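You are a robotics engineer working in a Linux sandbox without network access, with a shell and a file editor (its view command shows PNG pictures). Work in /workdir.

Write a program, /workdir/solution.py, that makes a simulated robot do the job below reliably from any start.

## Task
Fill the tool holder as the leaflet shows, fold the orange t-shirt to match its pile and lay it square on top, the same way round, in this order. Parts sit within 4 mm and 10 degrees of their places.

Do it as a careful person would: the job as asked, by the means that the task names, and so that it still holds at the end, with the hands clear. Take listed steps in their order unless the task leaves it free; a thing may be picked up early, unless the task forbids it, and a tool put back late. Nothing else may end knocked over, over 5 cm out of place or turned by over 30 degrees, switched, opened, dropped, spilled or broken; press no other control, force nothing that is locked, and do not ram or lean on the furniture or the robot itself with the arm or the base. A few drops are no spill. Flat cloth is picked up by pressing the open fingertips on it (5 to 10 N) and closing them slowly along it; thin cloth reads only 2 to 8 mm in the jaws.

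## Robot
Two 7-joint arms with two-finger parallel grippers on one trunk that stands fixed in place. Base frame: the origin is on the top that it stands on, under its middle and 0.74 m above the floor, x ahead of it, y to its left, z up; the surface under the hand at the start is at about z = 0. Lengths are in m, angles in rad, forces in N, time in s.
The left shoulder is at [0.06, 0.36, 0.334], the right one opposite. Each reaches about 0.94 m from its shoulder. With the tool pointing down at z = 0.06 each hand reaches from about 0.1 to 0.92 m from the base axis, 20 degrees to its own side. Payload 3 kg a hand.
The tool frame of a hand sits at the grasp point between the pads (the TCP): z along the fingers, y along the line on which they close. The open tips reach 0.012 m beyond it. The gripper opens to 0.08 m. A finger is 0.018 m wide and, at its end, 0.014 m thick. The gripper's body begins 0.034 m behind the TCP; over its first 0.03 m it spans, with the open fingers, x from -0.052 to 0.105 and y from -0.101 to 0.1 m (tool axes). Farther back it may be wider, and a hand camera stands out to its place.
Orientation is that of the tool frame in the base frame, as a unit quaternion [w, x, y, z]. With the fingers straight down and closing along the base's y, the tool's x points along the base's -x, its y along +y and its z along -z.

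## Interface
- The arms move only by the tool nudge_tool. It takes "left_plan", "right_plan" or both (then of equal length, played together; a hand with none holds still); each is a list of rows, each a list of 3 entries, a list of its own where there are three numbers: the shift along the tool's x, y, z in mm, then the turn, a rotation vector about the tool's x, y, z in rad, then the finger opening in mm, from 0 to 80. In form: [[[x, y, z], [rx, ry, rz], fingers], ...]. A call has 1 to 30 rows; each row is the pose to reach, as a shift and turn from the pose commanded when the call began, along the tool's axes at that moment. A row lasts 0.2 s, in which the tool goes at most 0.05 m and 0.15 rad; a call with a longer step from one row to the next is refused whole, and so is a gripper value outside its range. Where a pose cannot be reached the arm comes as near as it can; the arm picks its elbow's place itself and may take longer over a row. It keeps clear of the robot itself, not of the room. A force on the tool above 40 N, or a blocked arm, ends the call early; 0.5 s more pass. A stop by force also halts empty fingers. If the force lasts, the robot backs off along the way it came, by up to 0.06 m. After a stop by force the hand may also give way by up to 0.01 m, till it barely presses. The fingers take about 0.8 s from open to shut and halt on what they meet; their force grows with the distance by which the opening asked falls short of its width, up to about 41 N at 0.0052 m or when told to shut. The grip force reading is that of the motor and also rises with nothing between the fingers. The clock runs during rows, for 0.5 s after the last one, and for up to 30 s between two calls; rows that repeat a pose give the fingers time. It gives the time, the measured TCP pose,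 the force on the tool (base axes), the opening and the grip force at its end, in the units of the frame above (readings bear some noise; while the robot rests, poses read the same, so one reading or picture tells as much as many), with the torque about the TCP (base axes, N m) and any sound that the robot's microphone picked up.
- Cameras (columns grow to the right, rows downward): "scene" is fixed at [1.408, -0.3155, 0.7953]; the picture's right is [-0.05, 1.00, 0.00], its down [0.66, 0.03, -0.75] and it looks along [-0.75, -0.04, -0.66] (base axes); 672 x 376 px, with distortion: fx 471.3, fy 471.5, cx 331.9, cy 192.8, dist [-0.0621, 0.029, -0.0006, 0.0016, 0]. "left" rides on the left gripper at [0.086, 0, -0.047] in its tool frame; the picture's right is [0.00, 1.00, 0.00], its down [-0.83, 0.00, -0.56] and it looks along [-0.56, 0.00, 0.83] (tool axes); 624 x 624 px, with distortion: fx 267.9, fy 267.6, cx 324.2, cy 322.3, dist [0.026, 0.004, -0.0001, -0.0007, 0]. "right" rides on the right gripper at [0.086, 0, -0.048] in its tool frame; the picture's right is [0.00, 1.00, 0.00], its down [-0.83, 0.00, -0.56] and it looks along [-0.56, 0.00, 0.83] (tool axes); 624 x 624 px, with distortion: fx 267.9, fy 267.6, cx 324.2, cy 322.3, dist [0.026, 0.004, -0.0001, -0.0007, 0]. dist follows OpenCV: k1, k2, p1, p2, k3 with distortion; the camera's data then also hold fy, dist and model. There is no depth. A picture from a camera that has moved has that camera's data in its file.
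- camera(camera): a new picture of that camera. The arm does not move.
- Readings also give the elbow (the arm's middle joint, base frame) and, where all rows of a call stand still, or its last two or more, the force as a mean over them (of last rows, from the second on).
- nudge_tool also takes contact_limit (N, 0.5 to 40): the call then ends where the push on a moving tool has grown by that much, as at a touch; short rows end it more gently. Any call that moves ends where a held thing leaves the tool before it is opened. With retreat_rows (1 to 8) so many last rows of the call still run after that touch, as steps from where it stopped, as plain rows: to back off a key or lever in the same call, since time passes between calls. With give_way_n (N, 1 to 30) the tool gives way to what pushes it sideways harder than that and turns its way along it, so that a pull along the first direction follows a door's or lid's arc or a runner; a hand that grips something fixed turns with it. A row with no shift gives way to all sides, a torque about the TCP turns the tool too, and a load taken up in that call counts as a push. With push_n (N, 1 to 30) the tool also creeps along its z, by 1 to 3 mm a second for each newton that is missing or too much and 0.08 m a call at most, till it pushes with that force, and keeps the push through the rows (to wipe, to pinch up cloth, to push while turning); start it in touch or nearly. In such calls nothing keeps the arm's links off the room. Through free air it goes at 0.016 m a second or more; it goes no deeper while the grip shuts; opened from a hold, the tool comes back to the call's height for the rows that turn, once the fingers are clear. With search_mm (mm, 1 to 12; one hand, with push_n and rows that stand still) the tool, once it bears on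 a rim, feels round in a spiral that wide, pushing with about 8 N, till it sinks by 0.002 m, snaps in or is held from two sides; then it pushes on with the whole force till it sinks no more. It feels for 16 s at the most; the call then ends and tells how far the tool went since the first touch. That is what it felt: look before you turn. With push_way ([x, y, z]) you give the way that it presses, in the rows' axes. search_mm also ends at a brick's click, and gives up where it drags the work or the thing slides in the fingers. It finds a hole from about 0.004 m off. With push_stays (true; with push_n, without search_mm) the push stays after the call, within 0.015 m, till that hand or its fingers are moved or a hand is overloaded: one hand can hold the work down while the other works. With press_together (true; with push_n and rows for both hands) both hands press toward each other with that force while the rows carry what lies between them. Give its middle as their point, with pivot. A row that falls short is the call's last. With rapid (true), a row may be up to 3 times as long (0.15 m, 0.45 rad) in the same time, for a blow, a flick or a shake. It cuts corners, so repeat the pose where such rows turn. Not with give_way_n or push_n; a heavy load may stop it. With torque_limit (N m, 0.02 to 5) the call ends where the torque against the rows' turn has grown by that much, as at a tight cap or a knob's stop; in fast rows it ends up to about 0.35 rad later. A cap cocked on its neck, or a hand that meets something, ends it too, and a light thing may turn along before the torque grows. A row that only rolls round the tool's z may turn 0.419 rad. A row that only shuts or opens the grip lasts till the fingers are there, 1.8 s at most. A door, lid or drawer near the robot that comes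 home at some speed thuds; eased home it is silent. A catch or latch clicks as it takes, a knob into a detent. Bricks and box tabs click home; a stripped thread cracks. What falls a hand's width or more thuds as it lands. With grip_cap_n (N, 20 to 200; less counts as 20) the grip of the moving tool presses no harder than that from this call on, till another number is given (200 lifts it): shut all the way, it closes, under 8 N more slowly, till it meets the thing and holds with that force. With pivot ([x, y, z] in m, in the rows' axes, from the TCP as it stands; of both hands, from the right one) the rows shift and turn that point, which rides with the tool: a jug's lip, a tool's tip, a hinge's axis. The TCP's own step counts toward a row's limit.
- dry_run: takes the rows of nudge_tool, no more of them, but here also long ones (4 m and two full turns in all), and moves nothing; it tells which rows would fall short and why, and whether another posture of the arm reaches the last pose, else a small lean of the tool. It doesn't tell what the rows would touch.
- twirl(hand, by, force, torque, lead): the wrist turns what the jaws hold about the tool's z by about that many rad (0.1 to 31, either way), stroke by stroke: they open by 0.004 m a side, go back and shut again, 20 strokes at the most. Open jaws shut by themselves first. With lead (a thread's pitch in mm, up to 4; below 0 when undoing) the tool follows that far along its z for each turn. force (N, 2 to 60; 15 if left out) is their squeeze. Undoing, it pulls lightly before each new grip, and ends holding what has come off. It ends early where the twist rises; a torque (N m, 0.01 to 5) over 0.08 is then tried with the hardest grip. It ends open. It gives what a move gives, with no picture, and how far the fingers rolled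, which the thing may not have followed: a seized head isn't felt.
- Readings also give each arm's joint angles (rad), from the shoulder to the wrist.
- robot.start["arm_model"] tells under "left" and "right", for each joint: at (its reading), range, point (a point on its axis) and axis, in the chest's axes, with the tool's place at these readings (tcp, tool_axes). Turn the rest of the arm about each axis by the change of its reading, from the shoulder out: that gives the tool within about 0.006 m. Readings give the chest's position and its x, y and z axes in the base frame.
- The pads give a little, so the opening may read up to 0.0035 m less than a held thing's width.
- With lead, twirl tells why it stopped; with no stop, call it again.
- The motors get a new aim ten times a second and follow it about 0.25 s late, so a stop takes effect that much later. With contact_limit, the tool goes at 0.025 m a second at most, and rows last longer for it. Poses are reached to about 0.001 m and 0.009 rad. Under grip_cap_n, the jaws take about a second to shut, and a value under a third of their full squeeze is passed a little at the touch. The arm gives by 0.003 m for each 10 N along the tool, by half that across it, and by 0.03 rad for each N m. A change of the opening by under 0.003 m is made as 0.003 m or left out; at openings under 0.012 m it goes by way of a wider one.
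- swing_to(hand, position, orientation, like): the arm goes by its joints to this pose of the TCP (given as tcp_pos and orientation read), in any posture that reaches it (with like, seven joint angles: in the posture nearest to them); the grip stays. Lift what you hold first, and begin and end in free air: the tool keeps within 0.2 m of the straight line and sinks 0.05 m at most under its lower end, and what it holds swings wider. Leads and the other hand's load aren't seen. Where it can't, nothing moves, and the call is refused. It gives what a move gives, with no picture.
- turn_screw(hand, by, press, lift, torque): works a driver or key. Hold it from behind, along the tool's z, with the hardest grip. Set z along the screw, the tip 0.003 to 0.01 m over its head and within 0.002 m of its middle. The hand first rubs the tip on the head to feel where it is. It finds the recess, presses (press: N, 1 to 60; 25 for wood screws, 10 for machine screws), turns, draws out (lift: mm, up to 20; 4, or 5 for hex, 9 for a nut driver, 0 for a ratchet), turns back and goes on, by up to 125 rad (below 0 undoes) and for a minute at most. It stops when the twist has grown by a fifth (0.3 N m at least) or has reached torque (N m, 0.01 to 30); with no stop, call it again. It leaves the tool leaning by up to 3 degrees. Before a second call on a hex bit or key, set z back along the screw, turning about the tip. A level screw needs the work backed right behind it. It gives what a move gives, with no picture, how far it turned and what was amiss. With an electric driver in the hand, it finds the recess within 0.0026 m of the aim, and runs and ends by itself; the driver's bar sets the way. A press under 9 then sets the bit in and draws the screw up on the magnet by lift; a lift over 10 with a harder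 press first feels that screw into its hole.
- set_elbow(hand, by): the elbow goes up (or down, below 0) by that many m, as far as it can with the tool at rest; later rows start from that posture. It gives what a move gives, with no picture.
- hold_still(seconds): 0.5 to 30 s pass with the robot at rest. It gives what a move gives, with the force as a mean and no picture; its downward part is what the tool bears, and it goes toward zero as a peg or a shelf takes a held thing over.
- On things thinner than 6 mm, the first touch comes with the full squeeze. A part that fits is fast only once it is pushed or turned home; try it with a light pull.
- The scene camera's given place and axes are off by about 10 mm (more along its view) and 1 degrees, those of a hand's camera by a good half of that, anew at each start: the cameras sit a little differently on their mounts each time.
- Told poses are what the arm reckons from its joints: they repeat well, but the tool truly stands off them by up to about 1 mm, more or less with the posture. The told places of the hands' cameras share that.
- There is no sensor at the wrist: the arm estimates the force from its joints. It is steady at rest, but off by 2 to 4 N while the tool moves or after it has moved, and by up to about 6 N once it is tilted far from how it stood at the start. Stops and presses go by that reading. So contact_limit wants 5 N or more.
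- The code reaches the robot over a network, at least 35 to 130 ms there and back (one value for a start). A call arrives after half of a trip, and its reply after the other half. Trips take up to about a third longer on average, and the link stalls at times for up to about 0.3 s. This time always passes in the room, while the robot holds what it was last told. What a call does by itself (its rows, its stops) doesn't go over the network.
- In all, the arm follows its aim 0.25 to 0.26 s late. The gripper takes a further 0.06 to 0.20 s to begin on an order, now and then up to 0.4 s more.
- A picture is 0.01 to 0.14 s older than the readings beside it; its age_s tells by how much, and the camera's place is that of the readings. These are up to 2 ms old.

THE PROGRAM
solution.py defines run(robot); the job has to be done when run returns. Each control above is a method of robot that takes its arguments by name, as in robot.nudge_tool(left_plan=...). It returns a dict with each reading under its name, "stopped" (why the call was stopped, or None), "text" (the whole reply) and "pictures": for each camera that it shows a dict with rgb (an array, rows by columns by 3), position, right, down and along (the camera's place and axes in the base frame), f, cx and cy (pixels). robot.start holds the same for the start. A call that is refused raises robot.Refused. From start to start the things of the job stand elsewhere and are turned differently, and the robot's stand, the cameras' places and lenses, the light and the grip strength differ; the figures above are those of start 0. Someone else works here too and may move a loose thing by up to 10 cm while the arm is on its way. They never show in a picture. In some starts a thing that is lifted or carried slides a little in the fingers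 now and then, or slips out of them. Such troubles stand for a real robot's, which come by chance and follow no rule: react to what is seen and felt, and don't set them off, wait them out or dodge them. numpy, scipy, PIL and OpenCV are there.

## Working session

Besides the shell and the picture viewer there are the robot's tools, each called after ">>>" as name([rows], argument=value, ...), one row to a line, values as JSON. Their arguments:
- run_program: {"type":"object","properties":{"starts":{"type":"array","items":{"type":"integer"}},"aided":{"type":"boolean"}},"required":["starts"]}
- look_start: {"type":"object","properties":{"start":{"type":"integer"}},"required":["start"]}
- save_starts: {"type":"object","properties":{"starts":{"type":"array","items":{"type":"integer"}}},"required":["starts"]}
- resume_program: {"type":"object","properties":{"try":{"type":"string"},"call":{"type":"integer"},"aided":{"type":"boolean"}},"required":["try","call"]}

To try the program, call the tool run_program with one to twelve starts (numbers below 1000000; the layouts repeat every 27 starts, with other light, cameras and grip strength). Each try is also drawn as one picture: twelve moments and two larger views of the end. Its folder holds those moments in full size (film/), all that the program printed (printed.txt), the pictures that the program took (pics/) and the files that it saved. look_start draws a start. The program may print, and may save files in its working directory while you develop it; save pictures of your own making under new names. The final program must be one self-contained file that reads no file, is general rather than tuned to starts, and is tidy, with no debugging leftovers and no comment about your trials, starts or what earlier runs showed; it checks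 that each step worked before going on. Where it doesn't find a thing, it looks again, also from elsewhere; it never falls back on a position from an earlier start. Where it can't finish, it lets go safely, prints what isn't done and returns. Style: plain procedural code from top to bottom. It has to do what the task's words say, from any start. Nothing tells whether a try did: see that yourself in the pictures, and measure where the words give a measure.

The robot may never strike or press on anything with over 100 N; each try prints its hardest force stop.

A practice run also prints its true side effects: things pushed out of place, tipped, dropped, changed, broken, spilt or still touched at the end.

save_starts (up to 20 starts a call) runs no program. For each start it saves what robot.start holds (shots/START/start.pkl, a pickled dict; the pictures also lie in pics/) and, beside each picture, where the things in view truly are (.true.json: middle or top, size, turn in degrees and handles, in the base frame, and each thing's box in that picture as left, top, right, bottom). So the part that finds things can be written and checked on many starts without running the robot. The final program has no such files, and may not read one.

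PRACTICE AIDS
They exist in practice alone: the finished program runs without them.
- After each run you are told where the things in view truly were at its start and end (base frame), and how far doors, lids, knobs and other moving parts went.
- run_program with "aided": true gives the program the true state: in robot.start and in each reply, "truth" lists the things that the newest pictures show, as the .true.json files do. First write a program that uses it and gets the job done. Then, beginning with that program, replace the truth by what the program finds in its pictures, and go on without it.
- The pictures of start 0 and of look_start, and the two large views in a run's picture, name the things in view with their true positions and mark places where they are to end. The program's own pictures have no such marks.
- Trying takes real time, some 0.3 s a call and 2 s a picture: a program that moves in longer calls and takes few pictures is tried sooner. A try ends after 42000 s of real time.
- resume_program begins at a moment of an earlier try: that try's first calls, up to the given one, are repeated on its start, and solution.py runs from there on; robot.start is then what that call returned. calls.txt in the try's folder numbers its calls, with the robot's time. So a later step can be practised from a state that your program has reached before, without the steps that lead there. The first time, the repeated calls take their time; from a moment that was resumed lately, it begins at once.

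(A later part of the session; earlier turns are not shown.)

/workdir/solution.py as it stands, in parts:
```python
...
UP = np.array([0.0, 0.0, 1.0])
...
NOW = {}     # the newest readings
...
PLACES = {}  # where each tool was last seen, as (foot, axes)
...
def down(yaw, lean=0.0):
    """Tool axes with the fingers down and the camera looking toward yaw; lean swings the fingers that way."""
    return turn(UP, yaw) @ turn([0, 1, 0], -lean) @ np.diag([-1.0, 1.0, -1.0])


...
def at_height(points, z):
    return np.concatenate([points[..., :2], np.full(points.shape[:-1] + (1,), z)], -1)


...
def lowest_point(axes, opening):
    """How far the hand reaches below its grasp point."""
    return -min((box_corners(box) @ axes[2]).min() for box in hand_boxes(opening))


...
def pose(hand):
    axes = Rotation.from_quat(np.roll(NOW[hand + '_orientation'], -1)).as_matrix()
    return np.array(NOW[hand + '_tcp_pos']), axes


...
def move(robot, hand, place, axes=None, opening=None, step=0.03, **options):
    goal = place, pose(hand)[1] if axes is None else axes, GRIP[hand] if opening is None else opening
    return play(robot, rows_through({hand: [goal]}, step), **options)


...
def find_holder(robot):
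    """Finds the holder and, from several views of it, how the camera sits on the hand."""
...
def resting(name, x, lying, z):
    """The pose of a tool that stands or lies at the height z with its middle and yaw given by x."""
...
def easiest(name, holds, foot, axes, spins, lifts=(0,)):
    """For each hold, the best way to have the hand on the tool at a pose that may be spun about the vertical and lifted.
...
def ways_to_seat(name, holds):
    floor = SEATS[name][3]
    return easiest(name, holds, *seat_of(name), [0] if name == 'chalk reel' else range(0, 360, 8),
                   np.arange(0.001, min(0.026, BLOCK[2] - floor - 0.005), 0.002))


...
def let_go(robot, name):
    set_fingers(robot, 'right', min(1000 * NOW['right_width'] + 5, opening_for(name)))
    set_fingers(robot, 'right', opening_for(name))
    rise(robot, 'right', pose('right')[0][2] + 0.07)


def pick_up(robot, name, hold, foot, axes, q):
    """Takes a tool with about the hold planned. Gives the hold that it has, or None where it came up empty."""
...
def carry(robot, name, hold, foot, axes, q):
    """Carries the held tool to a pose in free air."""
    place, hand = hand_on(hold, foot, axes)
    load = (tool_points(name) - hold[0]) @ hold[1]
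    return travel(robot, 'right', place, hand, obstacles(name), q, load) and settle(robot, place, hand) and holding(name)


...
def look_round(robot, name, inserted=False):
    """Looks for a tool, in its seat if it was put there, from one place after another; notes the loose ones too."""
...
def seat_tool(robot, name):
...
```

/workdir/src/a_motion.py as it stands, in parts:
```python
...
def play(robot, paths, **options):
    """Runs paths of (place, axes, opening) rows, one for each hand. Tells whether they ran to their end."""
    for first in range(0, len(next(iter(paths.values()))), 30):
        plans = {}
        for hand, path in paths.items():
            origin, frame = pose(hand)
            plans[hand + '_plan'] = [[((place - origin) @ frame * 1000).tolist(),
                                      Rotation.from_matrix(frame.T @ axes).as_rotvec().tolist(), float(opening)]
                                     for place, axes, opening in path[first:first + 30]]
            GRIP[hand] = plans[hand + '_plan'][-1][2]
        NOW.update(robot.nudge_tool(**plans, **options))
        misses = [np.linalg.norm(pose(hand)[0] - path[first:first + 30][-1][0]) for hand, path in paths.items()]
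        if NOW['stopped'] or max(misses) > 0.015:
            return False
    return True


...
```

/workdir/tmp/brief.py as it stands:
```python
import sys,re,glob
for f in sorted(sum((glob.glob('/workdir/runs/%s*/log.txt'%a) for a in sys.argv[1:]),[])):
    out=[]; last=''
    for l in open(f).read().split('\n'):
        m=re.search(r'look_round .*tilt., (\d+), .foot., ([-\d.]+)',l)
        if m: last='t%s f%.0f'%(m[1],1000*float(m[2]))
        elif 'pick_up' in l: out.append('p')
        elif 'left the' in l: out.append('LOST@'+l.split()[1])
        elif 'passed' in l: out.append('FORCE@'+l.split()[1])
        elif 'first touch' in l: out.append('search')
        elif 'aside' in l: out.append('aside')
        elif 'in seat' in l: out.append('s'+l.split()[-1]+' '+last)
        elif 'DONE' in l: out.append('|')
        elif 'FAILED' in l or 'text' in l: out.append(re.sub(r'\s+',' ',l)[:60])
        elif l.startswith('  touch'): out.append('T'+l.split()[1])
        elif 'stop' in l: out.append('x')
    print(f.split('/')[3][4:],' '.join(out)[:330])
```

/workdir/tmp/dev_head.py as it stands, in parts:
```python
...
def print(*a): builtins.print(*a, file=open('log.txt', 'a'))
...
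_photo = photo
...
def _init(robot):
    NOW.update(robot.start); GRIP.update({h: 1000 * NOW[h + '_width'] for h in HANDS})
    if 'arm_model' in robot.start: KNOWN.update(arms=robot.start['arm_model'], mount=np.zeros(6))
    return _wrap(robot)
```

>>> run_program(starts=[2,12,15,16,17,20,21,22,23,24,25,26], aided=true)

```text
start 2: the program crashed; ended at 0 s after 1 calls; force stops 0; side effects: none; picture: runs/035_start2/film.png
truly, at the start (base frame, m): chalk reel middle [0.88, -0.347, 0.016], turned 143.0 degrees; pocket tape middle [0.802, -0.402, 0.015], turned 140.0 degrees; plumb bob middle [0.751, -0.324, 0.013], turned 132.0 degrees; white crayon middle [0.741, -0.263, 0.009], turned 135.0 degrees; black crayon middle [0.661, -0.269, 0.009], turned 133.0 degrees; chalk flask middle [0.9, -0.477, 0.051], turned 157.0 degrees; orange t-shirt middle [0.418, -0.19, 0.002], its own corners (two of the hem, then the upper outer ends) [[0.473, 0.122, 0.002], [0.73, -0.136, 0.003], [0.522, -0.474, 0.003], [0.134, -0.086, 0.003]], the middle of its top edge [0.259, -0.349, 0.002], 100% lying open; tool holder leaflet middle [0.52, -0.769, 0.133], turned 137.0 degrees
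truly, at the end (base frame, m): chalk reel middle [0.88, -0.347, 0.016], turned 143.0 degrees; pocket tape middle [0.802, -0.402, 0.015], turned 140.0 degrees; plumb bob middle [0.751, -0.324, 0.013], turned 132.0 degrees; white crayon middle [0.741, -0.263, 0.009], turned 135.0 degrees; black crayon middle [0.661, -0.269, 0.009], turned 133.0 degrees; chalk flask middle [0.9, -0.477, 0.051], turned 157.0 degrees; orange t-shirt middle [0.418, -0.19, 0.002], its own corners (two of the hem, then the upper outer ends) [[0.473, 0.122, 0.002], [0.73, -0.136, 0.003], [0.522, -0.474, 0.003], [0.134, -0.086, 0.003]], the middle of its top edge [0.259, -0.349, 0.002], 100% lying open; tool holder leaflet middle [0.52, -0.769, 0.133], turned 137.0 degrees
Traceback (most recent call last):
  File "solution.py", line 910, in run
    move(robot, 'left', np.array([0.45, 0.3, 0.3]))
    ~~~~^^^^^^^^^^^^^^^^^^^^^^^^^^^^^^^^^^^^^^^^^^^
  File "solution.py", line 194, in move
    return play(robot, rows_through({hand: [goal]}, step), **options)
  File "solution.py", line 172, in play
    NOW.update(robot.nudge_tool(**plans, **options))
               ~~~~~~~~~~~~~~~~^^^^^^^^^^^^^^^^^^^^
  File "solution.py", line 881, in g
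    r = f(**kw)
Refused: 80.10000000000001 is not a number from 0 to 80

start 12: the program crashed; ended at 0 s after 1 calls; force stops 0; side effects: none; picture: runs/035_start12/film.png
truly, at the start (base frame, m): chalk reel middle [0.878, -0.307, 0.016], turned 147.0 degrees; pocket tape middle [0.844, -0.413, 0.015], turned 114.0 degrees; plumb bob middle [0.743, -0.328, 0.013], turned 134.0 degrees; white crayon middle [0.683, -0.315, 0.009], turned 127.0 degrees; black crayon middle [0.712, -0.212, 0.009], turned 139.0 degrees; chalk flask middle [0.903, -0.454, 0.051], turned 130.0 degrees; orange t-shirt middle [0.418, -0.19, 0.002], its own corners (two of the hem, then the upper outer ends) [[0.473, 0.122, 0.002], [0.73, -0.136, 0.003], [0.522, -0.474, 0.003], [0.134, -0.086, 0.003]], the middle of its top edge [0.26, -0.349, 0.002], 100% lying open
truly, at the end (base frame, m): chalk reel middle [0.878, -0.307, 0.016], turned 147.0 degrees; pocket tape middle [0.844, -0.413, 0.015], turned 114.0 degrees; plumb bob middle [0.743, -0.328, 0.013], turned 134.0 degrees; white crayon middle [0.683, -0.315, 0.009], turned 127.0 degrees; black crayon middle [0.712, -0.212, 0.009], turned 139.0 degrees; chalk flask middle [0.903, -0.454, 0.051], turned 130.0 degrees; orange t-shirt middle [0.418, -0.19, 0.002], its own corners (two of the hem, then the upper outer ends) [[0.473, 0.122, 0.002], [0.73, -0.136, 0.003], [0.522, -0.474, 0.003], [0.134, -0.086, 0.003]], the middle of its top edge [0.26, -0.349, 0.002], 100% lying open
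Traceback (most recent call last):
  File "solution.py", line 910, in run
    move(robot, 'left', np.array([0.45, 0.3, 0.3]))
    ~~~~^^^^^^^^^^^^^^^^^^^^^^^^^^^^^^^^^^^^^^^^^^^
  File "solution.py", line 194, in move
    return play(robot, rows_through({hand: [goal]}, step), **options)
  File "solution.py", line 172, in play
    NOW.update(robot.nudge_tool(**plans, **options))
               ~~~~~~~~~~~~~~~~^^^^^^^^^^^^^^^^^^^^
  File "solution.py", line 881, in g
    r = f(**kw)
Refused: 80.10000000000001 is not a number from 0 to 80

start 15: the program crashed; ended at 0 s after 1 calls; force stops 0; side effects: none; picture: runs/035_start15/film.png
truly, at the start (base frame, m): chalk reel middle [0.901, -0.333, 0.016], turned 120.0 degrees; pocket tape middle [0.806, -0.365, 0.015], turned 140.0 degrees; plumb bob middle [0.75, -0.328, 0.013], turned 131.0 degrees; white crayon middle [0.727, -0.279, 0.009], turned 128.0 degrees; black crayon middle [0.621, -0.283, 0.009], turned 127.0 degrees; chalk flask middle [0.868, -0.43, 0.051], turned 115.0 degrees; orange t-shirt middle [0.418, -0.19, 0.002], its own corners (two of the hem, then the upper outer ends) [[0.473, 0.122, 0.002], [0.73, -0.136, 0.003], [0.522, -0.474, 0.003], [0.134, -0.086, 0.003]], the middle of its top edge [0.26, -0.349, 0.002], 100% lying open; tool holder leaflet middle [0.541, -0.692, 0.133], turned 139.0 degrees
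truly, at the end (base frame, m): chalk reel middle [0.901, -0.333, 0.016], turned 120.0 degrees; pocket tape middle [0.806, -0.365, 0.015], turned 140.0 degrees; plumb bob middle [0.75, -0.328, 0.013], turned 131.0 degrees; white crayon middle [0.727, -0.279, 0.009], turned 128.0 degrees; black crayon middle [0.621, -0.283, 0.009], turned 127.0 degrees; chalk flask middle [0.868, -0.43, 0.051], turned 115.0 degrees; orange t-shirt middle [0.418, -0.19, 0.002], its own corners (two of the hem, then the upper outer ends) [[0.473, 0.122, 0.002], [0.73, -0.136, 0.003], [0.522, -0.474, 0.003], [0.134, -0.086, 0.003]], the middle of its top edge [0.26, -0.349, 0.002], 100% lying open; tool holder leaflet middle [0.541, -0.692, 0.133], turned 139.0 degrees
Traceback (most recent call last):
  File "solution.py", line 910, in run
    move(robot, 'left', np.array([0.45, 0.3, 0.3]))
    ~~~~^^^^^^^^^^^^^^^^^^^^^^^^^^^^^^^^^^^^^^^^^^^
  File "solution.py", line 194, in move
    return play(robot, rows_through({hand: [goal]}, step), **options)
  File "solution.py", line 172, in play
    NOW.update(robot.nudge_tool(**plans, **options))
               ~~~~~~~~~~~~~~~~^^^^^^^^^^^^^^^^^^^^
  File "solution.py", line 881, in g
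    r = f(**kw)
Refused: 80.10000000000001 is not a number from 0 to 80

start 16: the program crashed; ended at 0 s after 1 calls; force stops 0; side effects: none; picture: runs/035_start16/film.png
truly, at the start (base frame, m): chalk reel middle [0.907, -0.34, 0.016], turned 130.0 degrees; pocket tape middle [0.83, -0.376, 0.015], turned 130.0 degrees; plumb bob middle [0.762, -0.334, 0.013], turned 133.0 degrees; white crayon middle [0.69, -0.322, 0.009], turned 134.0 degrees; black crayon middle [0.648, -0.254, 0.009], turned 130.0 degrees; chalk flask middle [0.866, -0.433, 0.051], turned 132.0 degrees; orange t-shirt middle [0.418, -0.19, 0.002], its own corners (two of the hem, then the upper outer ends) [[0.473, 0.122, 0.002], [0.73, -0.136, 0.003], [0.522, -0.474, 0.003], [0.134, -0.086, 0.003]], the middle of its top edge [0.26, -0.349, 0.002], 100% lying open; folded orange t-shirt middle [0.187, 0.146, 0.031], turned 154.0 degrees; folded orange t-shirt middle [0.195, 0.141, 0.01], turned 151.0 degrees
truly, at the end (base frame, m): chalk reel middle [0.907, -0.34, 0.016], turned 130.0 degrees; pocket tape middle [0.83, -0.376, 0.015], turned 130.0 degrees; plumb bob middle [0.762, -0.334, 0.013], turned 133.0 degrees; white crayon middle [0.69, -0.322, 0.009], turned 134.0 degrees; black crayon middle [0.648, -0.254, 0.009], turned 130.0 degrees; chalk flask middle [0.866, -0.433, 0.051], turned 132.0 degrees; orange t-shirt middle [0.418, -0.19, 0.002], its own corners (two of the hem, then the upper outer ends) [[0.473, 0.122, 0.002], [0.73, -0.136, 0.003], [0.522, -0.474, 0.003], [0.134, -0.086, 0.003]], the middle of its top edge [0.26, -0.349, 0.002], 100% lying open; folded orange t-shirt middle [0.187, 0.146, 0.031], turned 154.0 degrees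; folded orange t-shirt middle [0.195, 0.141, 0.01], turned 151.0 degrees
Traceback (most recent call last):
  File "solution.py", line 910, in run
    move(robot, 'left', np.array([0.45, 0.3, 0.3]))
    ~~~~^^^^^^^^^^^^^^^^^^^^^^^^^^^^^^^^^^^^^^^^^^^
  File "solution.py", line 194, in move
    return play(robot, rows_through({hand: [goal]}, step), **options)
  File "solution.py", line 172, in play
    NOW.update(robot.nudge_tool(**plans, **options))
               ~~~~~~~~~~~~~~~~^^^^^^^^^^^^^^^^^^^^
  File "solution.py", line 881, in g
    r = f(**kw)
Refused: 80.10000000000001 is not a number from 0 to 80

start 17: the program ran to its end; ended at 277 s after 180 calls; force stops 0; side effects: none; picture: runs/035_start17/film.png
truly, at the start (base frame, m): chalk reel middle [0.902, -0.355, 0.016], turned 135.0 degrees; pocket tape middle [0.807, -0.401, 0.015], turned 124.0 degrees; plumb bob middle [0.761, -0.337, 0.013], turned 121.0 degrees; white crayon middle [0.692, -0.195, 0.009], turned 135.0 degrees; black crayon middle [0.705, -0.292, 0.009], turned 111.0 degrees; chalk flask middle [0.869, -0.452, 0.051], turned 156.0 degrees; orange t-shirt middle [0.418, -0.19, 0.002], its own corners (two of the hem, then the upper outer ends) [[0.473, 0.122, 0.002], [0.73, -0.136, 0.003], [0.522, -0.474, 0.003], [0.134, -0.086, 0.003]], the middle of its top edge [0.259, -0.349, 0.002], 100% lying open; tool holder leaflet middle [0.586, -0.729, 0.133], turned 131.0 degrees
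truly, at the end (base frame, m): chalk reel middle [0.765, -0.496, 0.053], turned 135.0 degrees; pocket tape middle [0.686, -0.417, 0.052], turned -90.0 degrees; plumb bob middle [0.667, -0.515, 0.048], turned -44.0 degrees; white crayon middle [0.74, -0.584, 0.064], turned -3.0 degrees; black crayon middle [0.706, -0.55, 0.064], turned -10.0 degrees; chalk flask middle [0.626, -0.471, 0.059], turned 141.0 degrees; orange t-shirt middle [0.42, -0.191, 0.002], its own corners (two of the hem, then the upper outer ends) [[0.477, 0.121, 0.002], [0.732, -0.14, 0.003], [0.522, -0.474, 0.002], [0.137, -0.084, 0.002]], the middle of its top edge [0.26, -0.348, 0.002], 100% lying open; tool holder leaflet middle [0.586, -0.729, 0.133], turned 131.0 degrees; folded orange t-shirt middle [0.202, 0.152, 0.031], turned 115.0 degrees; folded orange t-shirt middle [0.207, 0.149, 0.01], turned 113.0 degrees

start 20: the program ran to its end; ended at 230 s after 126 calls; force stops 0; side effects: none; picture: runs/035_start20/film.png
truly, at the start (base frame, m): chalk reel middle [0.899, -0.338, 0.016], turned 124.0 degrees; pocket tape middle [0.83, -0.418, 0.015], turned 136.0 degrees; plumb bob middle [0.756, -0.33, 0.013], turned 136.0 degrees; white crayon middle [0.718, -0.298, 0.009], turned 142.0 degrees; black crayon middle [0.655, -0.277, 0.009], turned 142.0 degrees; chalk flask middle [0.872, -0.481, 0.051], turned 133.0 degrees; orange t-shirt middle [0.418, -0.19, 0.002], its own corners (two of the hem, then the upper outer ends) [[0.473, 0.122, 0.002], [0.73, -0.136, 0.003], [0.522, -0.474, 0.003], [0.134, -0.086, 0.003]], the middle of its top edge [0.259, -0.349, 0.002], 100% lying open; tool holder leaflet middle [0.537, -0.767, 0.133], turned 140.0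 degrees; folded orange t-shirt middle [0.202, 0.133, 0.031], turned 127.0 degrees
truly, at the end (base frame, m): chalk reel middle [0.905, -0.341, 0.016], turned 121.0 degrees; pocket tape middle [0.83, -0.418, 0.015], turned 136.0 degrees; plumb bob middle [0.845, -0.302, 0.013], turned 137.0 degrees; white crayon middle [0.739, -0.584, 0.064], turned -19.0 degrees; black crayon middle [0.706, -0.551, 0.064], turned 41.0 degrees; chalk flask middle [0.872, -0.481, 0.051], turned 133.0 degrees; orange t-shirt middle [0.418, -0.19, 0.002], its own corners (two of the hem, then the upper outer ends) [[0.473, 0.122, 0.002], [0.73, -0.136, 0.003], [0.522, -0.474, 0.003], [0.134, -0.086, 0.003]], the middle of its top edge [0.259, -0.349, 0.002], 100% lying open; tool holder leaflet middle [0.537, -0.767, 0.133], turned 140.0 degrees; folded orange t-shirt middle [0.202, 0.133, 0.031], turned 127.0 degrees; folded orange t-shirt middle [0.202, 0.137, 0.01], turned 125.0 degrees

start 21: the program crashed; ended at 0 s after 1 calls; force stops 0; side effects: none; picture: runs/035_start21/film.png
truly, at the start (base frame, m): chalk reel middle [0.919, -0.338, 0.016], turned 131.0 degrees; pocket tape middle [0.839, -0.404, 0.015], turned 127.0 degrees; plumb bob middle [0.759, -0.335, 0.013], turned 135.0 degrees; white crayon middle [0.688, -0.312, 0.009], turned 132.0 degrees; black crayon middle [0.705, -0.22, 0.009], turned 149.0 degrees; chalk flask middle [0.903, -0.447, 0.051], turned 147.0 degrees; orange t-shirt middle [0.418, -0.19, 0.002], its own corners (two of the hem, then the upper outer ends) [[0.473, 0.122, 0.002], [0.73, -0.136, 0.003], [0.522, -0.474, 0.003], [0.134, -0.086, 0.003]], the middle of its top edge [0.259, -0.349, 0.002], 100%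 lying open; tool holder leaflet middle [0.619, -0.785, 0.133], turned 140.0 degrees
truly, at the end (base frame, m): chalk reel middle [0.919, -0.338, 0.016], turned 131.0 degrees; pocket tape middle [0.839, -0.404, 0.015], turned 127.0 degrees; plumb bob middle [0.759, -0.335, 0.013], turned 135.0 degrees; white crayon middle [0.688, -0.312, 0.009], turned 132.0 degrees; black crayon middle [0.705, -0.22, 0.009], turned 149.0 degrees; chalk flask middle [0.903, -0.447, 0.051], turned 147.0 degrees; orange t-shirt middle [0.418, -0.19, 0.002], its own corners (two of the hem, then the upper outer ends) [[0.473, 0.122, 0.002], [0.73, -0.136, 0.003], [0.522, -0.474, 0.003], [0.134, -0.086, 0.003]], the middle of its top edge [0.259, -0.349, 0.002], 100% lying open; tool holder leaflet middle [0.619, -0.785, 0.133], turned 140.0 degrees
Traceback (most recent call last):
  File "solution.py", line 910, in run
    move(robot, 'left', np.array([0.45, 0.3, 0.3]))
    ~~~~^^^^^^^^^^^^^^^^^^^^^^^^^^^^^^^^^^^^^^^^^^^
  File "solution.py", line 194, in move
    return play(robot, rows_through({hand: [goal]}, step), **options)
  File "solution.py", line 172, in play
    NOW.update(robot.nudge_tool(**plans, **options))
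               ~~~~~~~~~~~~~~~~^^^^^^^^^^^^^^^^^^^^
  File "solution.py", line 881, in g
    r = f(**kw)
Refused: 80.10000000000001 is not a number from 0 to 80

start 22: the program ran to its end; ended at 362 s after 237 calls; force stops 0; side effects: none; picture: runs/035_start22/film.png
truly, at the start (base frame, m): chalk reel middle [0.919, -0.308, 0.016], turned 129.0 degrees; pocket tape middle [0.848, -0.377, 0.015], turned 134.0 degrees; plumb bob middle [0.801, -0.303, 0.013], turned 134.0 degrees; white crayon middle [0.754, -0.245, 0.009], turned 127.0 degrees; black crayon middle [0.744, -0.176, 0.009], turned 147.0 degrees; chalk flask middle [0.923, -0.422, 0.051], turned 128.0 degrees; orange t-shirt middle [0.453, -0.155, 0.002], its own corners (two of the hem, then the upper outer ends) [[0.508, 0.158, 0.002], [0.766, -0.1, 0.003], [0.558, -0.439, 0.003], [0.169, -0.051, 0.003]], the middle of its top edge [0.295, -0.313, 0.002], 100% lying open; tool holder leaflet middle [0.559, -0.674, 0.133], turned 139.0 degrees
truly, at the end (base frame, m): chalk reel middle [0.801, -0.461, 0.053], turned 136.0 degrees; pocket tape middle [0.722, -0.383, 0.052], turned -71.0 degrees; plumb bob middle [0.705, -0.479, 0.049], turned 45.0 degrees; white crayon middle [0.775, -0.548, 0.064], turned -11.0 degrees; black crayon middle [0.741, -0.515, 0.064], turned -19.0 degrees; chalk flask middle [0.661, -0.435, 0.059], turned 77.0 degrees; orange t-shirt middle [0.453, -0.155, 0.002], its own corners (two of the hem, then the upper outer ends) [[0.508, 0.158, 0.002], [0.766, -0.1, 0.002], [0.558, -0.439, 0.002], [0.169, -0.051, 0.002]], the middle of its top edge [0.295, -0.313, 0.002], 100% lying open; tool holder leaflet middle [0.559, -0.674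, 0.133], turned 139.0 degrees; folded orange t-shirt middle [0.16, 0.162, 0.031], turned 141.0 degrees; folded orange t-shirt middle [0.165, 0.156, 0.01], turned 138.0 degrees

start 23: the program ran to its end; ended at 337 s after 216 calls; force stops 0; side effects: none; picture: runs/035_start23/film.png
truly, at the start (base frame, m): chalk reel middle [0.914, -0.352, 0.016], turned 143.0 degrees; pocket tape middle [0.794, -0.385, 0.015], turned 137.0 degrees; plumb bob middle [0.749, -0.32, 0.013], turned 134.0 degrees; white crayon middle [0.696, -0.306, 0.009], turned 139.0 degrees; black crayon middle [0.703, -0.211, 0.009], turned 132.0 degrees; chalk flask middle [0.85, -0.455, 0.051], turned 147.0 degrees; orange t-shirt middle [0.418, -0.19, 0.002], its own corners (two of the hem, then the upper outer ends) [[0.473, 0.122, 0.002], [0.73, -0.136, 0.003], [0.522, -0.474, 0.003], [0.134, -0.086, 0.003]], the middle of its top edge [0.259, -0.349, 0.002], 100% lying open; tool holder leaflet middle [0.563, -0.742, 0.133], turned 136.0 degrees
truly, at the end (base frame, m): chalk reel middle [0.766, -0.496, 0.053], turned 135.0 degrees; pocket tape middle [0.686, -0.419, 0.052], turned 176.0 degrees; plumb bob middle [0.668, -0.514, 0.049], turned -35.0 degrees; white crayon middle [0.739, -0.584, 0.064], turned -19.0 degrees; black crayon middle [0.706, -0.55, 0.064], turned -11.0 degrees; chalk flask middle [0.626, -0.471, 0.059], turned 135.0 degrees; orange t-shirt middle [0.418, -0.19, 0.002], its own corners (two of the hem, then the upper outer ends) [[0.473, 0.122, 0.002], [0.73, -0.136, 0.003], [0.522, -0.474, 0.003], [0.134, -0.086, 0.003]], the middle of its top edge [0.259, -0.349, 0.002], 100% lying open; tool holder leaflet middle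 [0.563, -0.742, 0.133], turned 136.0 degrees; folded orange t-shirt middle [0.217, 0.175, 0.031], turned 125.0 degrees; folded orange t-shirt middle [0.216, 0.178, 0.01], turned 122.0 degrees

start 24: the program ran to its end; ended at 379 s after 245 calls; force stops 0; side effects: none; picture: runs/035_start24/film.png
truly, at the start (base frame, m): chalk reel middle [0.913, -0.364, 0.016], turned 113.0 degrees; pocket tape middle [0.796, -0.387, 0.015], turned 158.0 degrees; plumb bob middle [0.754, -0.317, 0.013], turned 138.0 degrees; white crayon middle [0.721, -0.282, 0.009], turned 139.0 degrees; black crayon middle [0.672, -0.238, 0.009], turned 152.0 degrees; chalk flask middle [0.863, -0.449, 0.051], turned 139.0 degrees; orange t-shirt middle [0.418, -0.19, 0.002], its own corners (two of the hem, then the upper outer ends) [[0.473, 0.122, 0.002], [0.73, -0.136, 0.003], [0.522, -0.474, 0.003], [0.134, -0.086, 0.003]], the middle of its top edge [0.259, -0.349, 0.002], 100% lying open; tool holder leaflet middle [0.625, -0.748, 0.133], turned 134.0 degrees
truly, at the end (base frame, m): chalk reel middle [0.766, -0.496, 0.053], turned 136.0 degrees; pocket tape middle [0.687, -0.417, 0.052], turned -157.0 degrees; plumb bob middle [0.669, -0.512, 0.049], turned -35.0 degrees; white crayon middle [0.739, -0.583, 0.064], turned -20.0 degrees; black crayon middle [0.706, -0.549, 0.064], turned 20.0 degrees; chalk flask middle [0.626, -0.471, 0.059], turned 120.0 degrees; orange t-shirt middle [0.421, -0.191, 0.002], its own corners (two of the hem, then the upper outer ends) [[0.477, 0.12, 0.002], [0.734, -0.138, 0.002], [0.522, -0.475, 0.002], [0.139, -0.085, 0.002]], the middle of its top edge [0.262, -0.348, 0.002], 100% lying open; tool holder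 leaflet middle [0.625, -0.748, 0.133], turned 134.0 degrees; folded orange t-shirt middle [0.186, 0.161, 0.031], turned 137.0 degrees; folded orange t-shirt middle [0.191, 0.161, 0.01], turned 134.0 degrees

start 25: the program ran to its end; ended at 322 s after 195 calls; force stops 0; side effects: none; picture: runs/035_start25/film.png
truly, at the start (base frame, m): chalk reel middle [0.89, -0.322, 0.016], turned 139.0 degrees; pocket tape middle [0.845, -0.394, 0.015], turned 141.0 degrees; plumb bob middle [0.76, -0.322, 0.013], turned 130.0 degrees; white crayon middle [0.699, -0.308, 0.009], turned 131.0 degrees; black crayon middle [0.683, -0.24, 0.009], turned 119.0 degrees; chalk flask middle [0.887, -0.47, 0.051], turned 158.0 degrees; orange t-shirt middle [0.418, -0.19, 0.002], its own corners (two of the hem, then the upper outer ends) [[0.473, 0.122, 0.002], [0.73, -0.136, 0.003], [0.522, -0.474, 0.003], [0.134, -0.086, 0.003]], the middle of its top edge [0.259, -0.349, 0.002], 100% lying open; folded orange t-shirt middle [0.267, 0.147, 0.031], turned 137.0 degrees; folded orange t-shirt middle [0.272, 0.145, 0.01], turned 135.0 degrees; tool holder leaflet middle [0.596, -0.78, 0.133], turned 141.0 degrees
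truly, at the end (base frame, m): chalk reel middle [0.767, -0.497, 0.053], turned 135.0 degrees; pocket tape middle [0.686, -0.416, 0.052], turned 55.0 degrees; plumb bob middle [0.67, -0.512, 0.048], turned -45.0 degrees; white crayon middle [0.739, -0.584, 0.064], turned -19.0 degrees; black crayon middle [0.706, -0.551, 0.064], turned -6.0 degrees; chalk flask middle [0.626, -0.472, 0.059], turned 131.0 degrees; orange t-shirt middle [0.418, -0.19, 0.002], its own corners (two of the hem, then the upper outer ends) [[0.473, 0.122, 0.002], [0.73, -0.136, 0.003], [0.522, -0.474, 0.003], [0.134, -0.086, 0.003]], the middle of its top edge [0.259, -0.349, 0.002], 100% lying open; folded orange t-shirt middle [0.267, 0.147, 0.031], turned 137.0 degrees; folded orange t-shirt middle [0.272, 0.145, 0.01], turned 135.0 degrees; tool holder leaflet middle [0.596, -0.78, 0.133], turned 141.0 degrees

start 26: the program ran to its end; ended at 389 s after 254 calls; force stops 0; side effects: none; picture: runs/035_start26/film.png
truly, at the start (base frame, m): chalk reel middle [0.9, -0.321, 0.016], turned 135.0 degrees; pocket tape middle [0.841, -0.413, 0.015], turned 124.0 degrees; plumb bob middle [0.755, -0.328, 0.013], turned 142.0 degrees; white crayon middle [0.726, -0.279, 0.009], turned 142.0 degrees; black crayon middle [0.653, -0.243, 0.009], turned 140.0 degrees; chalk flask middle [0.899, -0.452, 0.051], turned 115.0 degrees; orange t-shirt middle [0.418, -0.19, 0.002], its own corners (two of the hem, then the upper outer ends) [[0.473, 0.122, 0.002], [0.73, -0.136, 0.003], [0.522, -0.474, 0.003], [0.134, -0.086, 0.003]], the middle of its top edge [0.259, -0.349, 0.002], 100% lying open; tool holder leaflet middle [0.595, -0.751, 0.133], turned 115.0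 degrees
truly, at the end (base frame, m): chalk reel middle [0.767, -0.497, 0.053], turned 134.0 degrees; pocket tape middle [0.686, -0.417, 0.052], turned 133.0 degrees; plumb bob middle [0.667, -0.511, 0.048], turned 172.0 degrees; white crayon middle [0.739, -0.583, 0.064], turned -18.0 degrees; black crayon middle [0.707, -0.551, 0.064], turned -11.0 degrees; chalk flask middle [0.626, -0.47, 0.059], turned 17.0 degrees; orange t-shirt middle [0.421, -0.191, 0.002], its own corners (two of the hem, then the upper outer ends) [[0.477, 0.12, 0.002], [0.734, -0.139, 0.002], [0.522, -0.475, 0.001], [0.139, -0.085, 0.002]], the middle of its top edge [0.262, -0.348, 0.002], 100% lying open; tool holder leaflet middle [0.595, -0.751, 0.133], turned 115.0 degrees; folded orange t-shirt middle [0.157, 0.169, 0.031], turned 116.0 degrees; folded orange t-shirt middle [0.161, 0.167, 0.01], turned 113.0 degrees
```

```bash
cd /workdir; sed -i 's/\.as_rotvec()\.tolist(), float(opening)\]/.as_rotvec().tolist(), min(float(opening), 80)]/' src/a_motion.py; python3 tmp/brief.py 035; tail -22 runs/035_start20/log.txt | cut -c1-200
```

```text
start17 p x s0.74 t0 f8 | p x s0.38 t0 f8 | p s0.39 t5 f3 | p s0.37 t0 f8 | p x T-0.3 s0.44 t0 f37 | p x T0.1 s0.53 t0 f37 |
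start20 p s0.55 t0 f8 | p x x search aside x p x s0.55 t0 f8 | p LOST@216.6 FAILED there is no way to take the plumb bob
start22 p s-0.06 t0 f8 s-0.02 t0 f8 s0.78 t0 f8 | p s0.18 t0 f8 | p aside p s0.45 t3 f3 | p s-0.11 t0 f8 s0.5 t0 f8 | p aside p x T0.0 s0.6 t0 f37 | p x T0.6 s0.51 t0 f37 |
start23 p s0.53 t0 f8 | p x s0.46 t0 f8 | p p aside p s0.35 t2 f4 | p s-0.02 t0 f8 s0.42 t0 f8 | p x T-0.7 s0.5 t0 f37 | p x T-0.1 s0.51 t0 f37 |
start24 p s0.88 t0 f8 | p x x x search s0.62 t0 f8 | p LOST@150.1 p s0.18 t0 f4 | p s0.08 t0 f8 s0.27 t0 f8 | p aside LOST@252.0 p aside p x T-0.9 s0.45 t0 f37 | p x T-0.3 s0.52 t0 f37 |
start25 p s0.9 t0 f8 | p x x x search s0.75 t0 f8 | p s0.02 t10 f2 s0.22 t10 f2 | p s0.06 t0 f8 s0.28 t0 f8 | p x T-0.2 s0.58 t0 f37 | p x T0.4 s0.41 t0 f37 |
start26 p s0.56 t0 f8 | p s0.52 t0 f8 | p LOST@140.2 p aside p s0.06 t6 f2 s0.3 t6 f2 | p s0.32 t0 f8 | p aside p x T-0.6 s0.48 t0 f37 | p x x x T0.2 s0.51 t0 f37 |
   7 pick_up black crayon 87.7 ([0.655, -0.277, 0.009], 'yaw', 142.0, 'tilt', 90, 'foot', 0.0)
  put 0.2 z 0.009 heading 79
   stop 107.2 nudge_tool {'contact_limit': 6} stopped in row 3 (right hand): the force on the tool changed by as much as  [ 0.709 -0.544  0.144]
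   stop 108.3 nudge_tool {'contact_limit': 6} stopped in row 2 (right hand): the force on the tool changed by as much as  [ 0.708 -0.544  0.144]
   text 125.5 ['the right tool went since the first touch: [-0.0055, 0.0012, -0.0006]']
  lowered False 0.1433 [-1.8, 0.0, 5.2]
  aside
   stop 138.7 nudge_tool {'contact_limit': 6} stopped in row 3 (right hand): the force on the tool changed by as much as  [ 0.726 -0.25   0.02 ]
   8 look_round black crayon 150.9 ([0.701, -0.277, 0.009], 'yaw', 138.0, 'tilt', 90, 'foot', -0.004)
   9 pick_up black crayon 164.9 ([0.701, -0.277, 0.009], 'yaw', 138.0, 'tilt', 90, 'foot', -0.004)
  put 0.36 z 0.009 heading 71
   stop 186.4 nudge_tool {'contact_limit': 6} stopped in row 11 (right hand): the force on the tool changed by as much as [ 0.708 -0.546  0.1  ]
  lowered True 0.0999 [-1.1, -2.3, 2.3]
   10 look_round black crayon 194.8 ([0.706, -0.551, 0.064], 'yaw', 41.0, 'tilt', 0, 'foot', 0.008)
  in seat black crayon 0.55
black crayon DONE 194.8
   11 pick_up plumb bob 206.0 ([0.756, -0.33, 0.013], 'yaw', 136.0, 'tilt', 90, 'foot', 0.0)
  put 0.77 z 0.016 heading 87
   stop 216.6 nudge_tool {} stopped in row 4 (right hand): the held thing left the tool; the commanded  [ 0.775 -0.312  0.14 ]
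  lowered False 0.1405 [0.3, -1.6, 0.7]
   12 look_round plumb bob 229.0 ([0.845, -0.302, 0.013], 'yaw', 137.0, 'tilt', 90, 'foot', -0.006)
FAILED there is no way to take the plumb bob
```

```bash
cd /workdir; cat > tmp/dev_droop.py <<'EOF'

def run(robot):
    robot = _init(robot)
    move(robot, 'left', np.array([0.45, 0.3, 0.3]))
    find_holder(robot); look_round(robot, 'white crayon')
    def info(name, tag):
        _photo(robot); t = next((t for t in NOW['truth'] if t['name'] == name), None); P, A = pose('right')
        print('  DROOP', tag, t and (t['tilt'], np.round((t['centre'] - P) @ A * 1000, 1)), 'w', NOW['right_width'], NOW['right_gripper_force'], NOW['right_contact_force'][2])
    for name, variants in (('white crayon', [(18, 0.076), (18, 0.083), (18, 0.089)]), ('black crayon', [(18, 0.076), (18, 0.089)]), ('plumb bob', [(18, 0.066), (25, 0.066), (25, 0.062), (25, 0.071), (18, 0.066), (25, 0.066), (25, 0.062), (25, 0.071)])):
        for lean, along in variants:
            foot, axes = resting(name, np.zeros(3), True, 0); H = down(180, lean)
            hold = (at_height(foot + along * axes[:, 2], lowest_point(H, 40) + 0.0012) - foot) @ axes, axes.T @ H
            (c,), (pl,), (q,) = easiest(name, [np.array([p]) for p in hold], *PLACES[name], [0])
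            print(name, lean, along, round(c, 2))
            if c > 2.5: continue
            h = pick_up(robot, name, hold, *pl, q)
            if h:
                info(name, 'lifted'); P, A = pose('right')
                (cost,), ((f, a),), (q2,) = ways_to_seat(name, [np.array([p]) for p in h])
                if carry(robot, name, h, at_height(f, 0.06), a, q2):
                    info(name, 'upright')
                    if carry(robot, name, h, pl[0] + 0.015 * UP, pl[1], q): move(robot, 'right', P - 0.03 * UP, step=0.005, contact_limit=6)
                let_go(robot, name)
            look_round(robot, name)
        if 'crayon' in name: seat_tool(robot, name)
EOF
cat src/[a-d]_*.py tmp/dev_head.py tmp/dev_droop.py > solution.py
```

```text
(no output)
```

>>> run_program(starts=[2,20,25], aided=true)

```text
start 2: the program ran to its end; ended at 621 s after 399 calls; force stops 0; side effects: none; picture: runs/036_start2/film.png
truly, at the start (base frame, m): chalk reel middle [0.88, -0.347, 0.016], turned 143.0 degrees; pocket tape middle [0.802, -0.402, 0.015], turned 140.0 degrees; plumb bob middle [0.751, -0.324, 0.013], turned 132.0 degrees; white crayon middle [0.741, -0.263, 0.009], turned 135.0 degrees; black crayon middle [0.661, -0.269, 0.009], turned 133.0 degrees; chalk flask middle [0.9, -0.477, 0.051], turned 157.0 degrees; orange t-shirt middle [0.418, -0.19, 0.002], its own corners (two of the hem, then the upper outer ends) [[0.473, 0.122, 0.002], [0.73, -0.136, 0.003], [0.522, -0.474, 0.003], [0.134, -0.086, 0.003]], the middle of its top edge [0.259, -0.349, 0.002], 100% lying open; tool holder leaflet middle [0.52, -0.769, 0.133], turned 137.0 degrees
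truly, at the end (base frame, m): chalk reel middle [0.88, -0.347, 0.016], turned 143.0 degrees; pocket tape middle [0.802, -0.402, 0.015], turned 140.0 degrees; plumb bob middle [0.828, -0.301, 0.013], turned 130.0 degrees; white crayon middle [0.738, -0.583, 0.064], turned -19.0 degrees; black crayon middle [0.705, -0.55, 0.064], turned -12.0 degrees; chalk flask middle [0.9, -0.477, 0.051], turned 157.0 degrees; orange t-shirt middle [0.418, -0.19, 0.002], its own corners (two of the hem, then the upper outer ends) [[0.473, 0.122, 0.002], [0.73, -0.136, 0.003], [0.522, -0.474, 0.003], [0.134, -0.086, 0.003]], the middle of its top edge [0.259, -0.349, 0.002], 100% lying open; tool holder leaflet middle [0.52, -0.769, 0.133], turned 137.0 degrees; folded orange t-shirt middle [0.165, 0.164, 0.031], turned 130.0 degrees; folded orange t-shirt middle [0.166, 0.167, 0.01], turned 127.0 degrees

start 20: the program ran to its end; ended at 560 s after 341 calls; force stops 0; side effects: none; picture: runs/036_start20/film.png
truly, at the start (base frame, m): chalk reel middle [0.899, -0.338, 0.016], turned 124.0 degrees; pocket tape middle [0.83, -0.418, 0.015], turned 136.0 degrees; plumb bob middle [0.756, -0.33, 0.013], turned 136.0 degrees; white crayon middle [0.718, -0.298, 0.009], turned 142.0 degrees; black crayon middle [0.655, -0.277, 0.009], turned 142.0 degrees; chalk flask middle [0.872, -0.481, 0.051], turned 133.0 degrees; orange t-shirt middle [0.418, -0.19, 0.002], its own corners (two of the hem, then the upper outer ends) [[0.473, 0.122, 0.002], [0.73, -0.136, 0.003], [0.522, -0.474, 0.003], [0.134, -0.086, 0.003]], the middle of its top edge [0.259, -0.349, 0.002], 100% lying open; tool holder leaflet middle [0.537, -0.767, 0.133], turned 140.0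 degrees; folded orange t-shirt middle [0.202, 0.133, 0.031], turned 127.0 degrees
truly, at the end (base frame, m): chalk reel middle [0.899, -0.338, 0.016], turned 124.0 degrees; pocket tape middle [0.827, -0.442, 0.015], turned 144.0 degrees; plumb bob middle [0.829, -0.398, 0.013], turned 76.0 degrees; white crayon middle [0.739, -0.583, 0.064], turned 15.0 degrees; black crayon middle [0.706, -0.551, 0.064], turned -71.0 degrees; chalk flask middle [0.872, -0.481, 0.051], turned 133.0 degrees; orange t-shirt middle [0.418, -0.19, 0.002], its own corners (two of the hem, then the upper outer ends) [[0.473, 0.122, 0.002], [0.73, -0.136, 0.002], [0.522, -0.474, 0.002], [0.134, -0.086, 0.002]], the middle of its top edge [0.259, -0.349, 0.002], 100% lying open; folded orange t-shirt middle [0.202, 0.133, 0.031], turned 127.0 degrees; tool holder leaflet middle [0.537, -0.767, 0.133], turned 140.0 degrees; folded orange t-shirt middle [0.202, 0.137, 0.01], turned 125.0 degrees

start 25: the program ran to its end; ended at 726 s after 445 calls; force stops 0; side effects: none; picture: runs/036_start25/film.png
truly, at the start (base frame, m): chalk reel middle [0.89, -0.322, 0.016], turned 139.0 degrees; pocket tape middle [0.845, -0.394, 0.015], turned 141.0 degrees; plumb bob middle [0.76, -0.322, 0.013], turned 130.0 degrees; white crayon middle [0.699, -0.308, 0.009], turned 131.0 degrees; black crayon middle [0.683, -0.24, 0.009], turned 119.0 degrees; chalk flask middle [0.887, -0.47, 0.051], turned 158.0 degrees; orange t-shirt middle [0.418, -0.19, 0.002], its own corners (two of the hem, then the upper outer ends) [[0.473, 0.122, 0.002], [0.73, -0.136, 0.003], [0.522, -0.474, 0.003], [0.134, -0.086, 0.003]], the middle of its top edge [0.259, -0.349, 0.002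], 100% lying open; folded orange t-shirt middle [0.267, 0.147, 0.031], turned 137.0 degrees; folded orange t-shirt middle [0.272, 0.145, 0.01], turned 135.0 degrees; tool holder leaflet middle [0.596, -0.78, 0.133], turned 141.0 degrees
truly, at the end (base frame, m): chalk reel middle [0.89, -0.322, 0.016], turned 139.0 degrees; pocket tape middle [0.845, -0.394, 0.015], turned 141.0 degrees; plumb bob middle [0.759, -0.324, 0.013], turned 129.0 degrees; white crayon middle [0.74, -0.584, 0.064], turned -3.0 degrees; black crayon middle [0.706, -0.551, 0.064], turned -22.0 degrees; chalk flask middle [0.887, -0.47, 0.051], turned 158.0 degrees; orange t-shirt middle [0.418, -0.19, 0.002], its own corners (two of the hem, then the upper outer ends) [[0.473, 0.122, 0.002], [0.73, -0.136, 0.003], [0.522, -0.474, 0.003], [0.134, -0.086, 0.003]], the middle of its top edge [0.259, -0.349, 0.002], 100% lying open; folded orange t-shirt middle [0.267, 0.147, 0.031], turned 137.0 degrees; folded orange t-shirt middle [0.272, 0.145, 0.01], turned 135.0 degrees; tool holder leaflet middle [0.596, -0.78, 0.133], turned 141.0 degrees
```

```bash
cd /workdir; for s in 2 20 25; do echo == $s; grep -v "find_holder\|look_round\|pick_up\|in seat\|changed by" runs/036_start$s/log.txt | sed 's/array//; s/  DROOP//; s/  */ /g' | cut -c1-110 | tr '\n' ' ' | sed 's/\(white\|black\|plumb\)/\n\1/g'; done
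```

```text
== 2

white crayon 18 0.076 0.34  lifted (90, ([-19.6, -0. , 12.3])) w 0.0185 21.6 -1.1  upright (1, ([-19.6, -0.3, 12.8])) w 0.0185 22.3 0.1 
white crayon 18 0.083 0.37  lifted (90, ([-25.6, -0.3, 14.8])) w 0.0185 21.9 -1.3  upright (0, ([-26.2, -0.3, 15. ])) w 0.0185 21.9 -0.3 
white crayon 18 0.089 0.37  lifted (90, ([-30.9, 0.3, 17.5])) w 0.0185 21.6 -0.1  upright (0, ([-31. , -0. , 16.1])) w 0.0185 21.7 -0.9  put 0.2 z 0.009 heading 71  lowered True 0.0984 [-0.6, -2.2, 3.2] 
black crayon 18 0.076 0.18  lifted (90, ([-19.4, 0. , 14.1])) w 0.0185 21.9 -1.4  upright (0, ([-19.1, 0.1, 13.3])) w 0.0185 22.5 0.5 
black crayon 18 0.089 0.15  lifted (90, ([-33. , -0.2, 17.7])) w 0.0185 22.3 -0.8  upright (1, ([-33.1, -0.2, 17.6])) w 0.0185 21.9 -0.2  put 0.2 z 0.009 heading 79  lowered True 0.1003 [0.0, -2.5, 1.9] 
plumb bob 18 0.066 0.44  lifted (90, ([-18.7, -0. , 9.7])) w 0.0286 22.2 -4.1  upright (0, ([-19.3, -0. , 10.8])) w 0.0286 21.5 -3.3 
plumb bob 25 0.066 0.78  lifted (90, ([-18.5, 0.3, 12.4])) w 0.0287 21.8 -4.4  upright (1, ([-18.7, 0.4, 11.9])) w 0.0287 22.3 -3.5 
plumb bob 25 0.062 0.67  lifted (90, ([-13.6, 0. , 9.8])) w 0.0287 22.1 -4.7  upright (0, ([-13.7, -0.5, 10.4])) w 0.0287 21.6 -3.0 
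plumb bob 25 0.071 0.98  lifted (90, ([-23.2, 0.3, 14. ])) w 0.0287 21.9 -3.5  upright (1, ([-22.9, 0.3, 14.3])) w 0.0287 22.2 -3.6 
plumb bob 18 0.066 0.45 
plumb bob 25 0.066 5.21 
plumb bob 25 0.062 5.21 
plumb bob 25 0.071 5.05 == 20

white crayon 18 0.076 0.74  lifted (90, ([-19.7, -0.6, 14.7])) w 0.0185 29.8 0.2  upright (0, ([-21.6, 0.5, 13.9])) w 0.0185 30.0 0.6 
white crayon 18 0.083 0.77  lifted (90, ([-25.2, 0.4, 15.3])) w 0.0185 30.4 -2.0  upright (0, ([-25.8, 0.7, 15.8])) w 0.0185 29.7 1.6 
white crayon 18 0.089 0.56  lifted (90, ([-31.3, -0.5, 16.9])) w 0.0185 30.2 -0.3  upright (1, ([-32.5, 0.9, 17.8])) w 0.0185 30.1 0.8  put 0.2 z 0.009 heading 71  lowered True 0.0998 [-0.7, 2.1, 5.5] 
black crayon 18 0.076 0.23  lifted (90, ([-20.7, -0.6, 13.5])) w 0.0185 30.0 -0.6  upright (0, ([-21.8, 0.2, 13.9])) w 0.0185 29.9 1.1 
black crayon 18 0.089 0.17  lifted (90, ([-35.5, -0.5, 18.7])) w 0.0185 30.2 0.2  upright (1, ([-36.5, 0.1, 19.6])) w 0.0182 29.5 2.4  put 0.2 z 0.009 heading 79  lowered True 0.1028 [-0.9, 0.3, 3.1] 
plumb bob 18 0.066 0.53  lifted (90, ([-18.8, 0.2, 9.5])) w 0.0285 29.5 -4.4  upright (0, ([-19.3, 0.9, 9.3])) w 0.0285 29.9 -1.9 
plumb bob 25 0.066 0.89  lifted (90, ([-18.6, 0.6, 11.7])) w 0.0285 29.7 -2.6  upright (0, ([-19.2, -0. , 11.5])) w 0.0285 30.5 -1.4 
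plumb bob 25 0.062 0.79  lifted (90, ([-14.6, -1.1, 11. ])) w 0.0285 30.1 -2.9  upright (1, ([-17. , 0.7, 12.7])) w 0.0285 30.3 -1.4  stop 547.3 nudge_tool {} stopped in row 3 (right hand): the held thing left the tool; the commanded [ 0.768 -  text 547.3 ['heard: thud'] 
plumb bob 25 0.071 12.0 
plumb bob 18 0.066 9.23 
plumb bob 25 0.066 12.0 
plumb bob 25 0.062 11.46 
plumb bob 25 0.071 12.0 == 25

white crayon 18 0.076 0.74  lifted (90, ([-20.1, -0.2, 13.3])) w 0.0184 43.8 -2.0  upright (0, ([-20.7, -0.3, 14.2])) w 0.0184 43.9 -3.7 
white crayon 18 0.083 0.77  lifted (90, ([-25.1, -0.5, 14.8])) w 0.0184 44.0 -0.6  upright (0, ([-25.3, 0.5, 15.2])) w 0.0184 44.3 -2.3 
white crayon 18 0.089 0.71  lifted (90, ([-31.6, -0. , 16.9])) w 0.0184 44.0 -0.4  upright (0, ([-31.3, -0. , 17.2])) w 0.0184 43.5 -2.8  put 0.2 z 0.009 heading 87  lowered True 0.0991 [1.2, 0.1, -1.0] 
black crayon 18 0.076 0.13  lifted (90, ([-20.4, 0.3, 14.3])) w 0.0184 43.9 -0.7  upright (0, ([-21.2, 0.5, 14.7])) w 0.0184 44.2 -0.7 
black crayon 18 0.089 0.1  lifted (90, ([-33.2, -0.2, 17.4])) w 0.0184 44.1 -1.5  upright (0, ([-33. , 0.3, 18. ])) w 0.0184 44.2 -3.2  put 0.2 z 0.009 heading 79  lowered True 0.1003 [0.8, 1.2, -1.5] 
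plumb bob 18 0.066 0.44  lifted (90, ([-19.5, 0.3, 8.5])) w 0.0284 43.6 -4.2  upright (0, ([-19.8, 0.4, 9.7])) w 0.0284 43.7 -6.4 
plumb bob 25 0.066 1.59  lifted (90, ([-18.5, 0.2, 12.2])) w 0.0286 44.2 -3.7  upright (0, ([-17.4, -0.3, 12.5])) w 0.0286 43.4 -4.9 
plumb bob 25 0.062 1.1  lifted (90, ([-14.6, 0.4, 10.6])) w 0.0284 44.2 -3.0  upright (1, ([-14.6, -0.1, 10.5])) w 0.0284 43.8 -5.6 
plumb bob 25 0.071 5.8 
plumb bob 18 0.066 0.44  lifted (90, ([-20.6, 0.3, 9.1])) w 0.0284 44.4 -2.4  upright (0, ([-20.2, -1. , 9.5])) w 0.0284 44.1 -6.1 
plumb bob 25 0.066 1.26  lifted (90, ([-17.7, 0.4, 11.2])) w 0.0284 43.8 -4.8  upright (0, ([-16.8, -0.5, 12.2])) w 0.0284 43.6 -3.2 
plumb bob 25 0.062 1.03  lifted (90, ([-14.5, -0.1, 10.1])) w 0.0284 43.8 -4.3  upright (1, ([-14.5, -0.7, 10.9])) w 0.0284 44.9 -4.1 
plumb bob 25 0.071 5.46 
```

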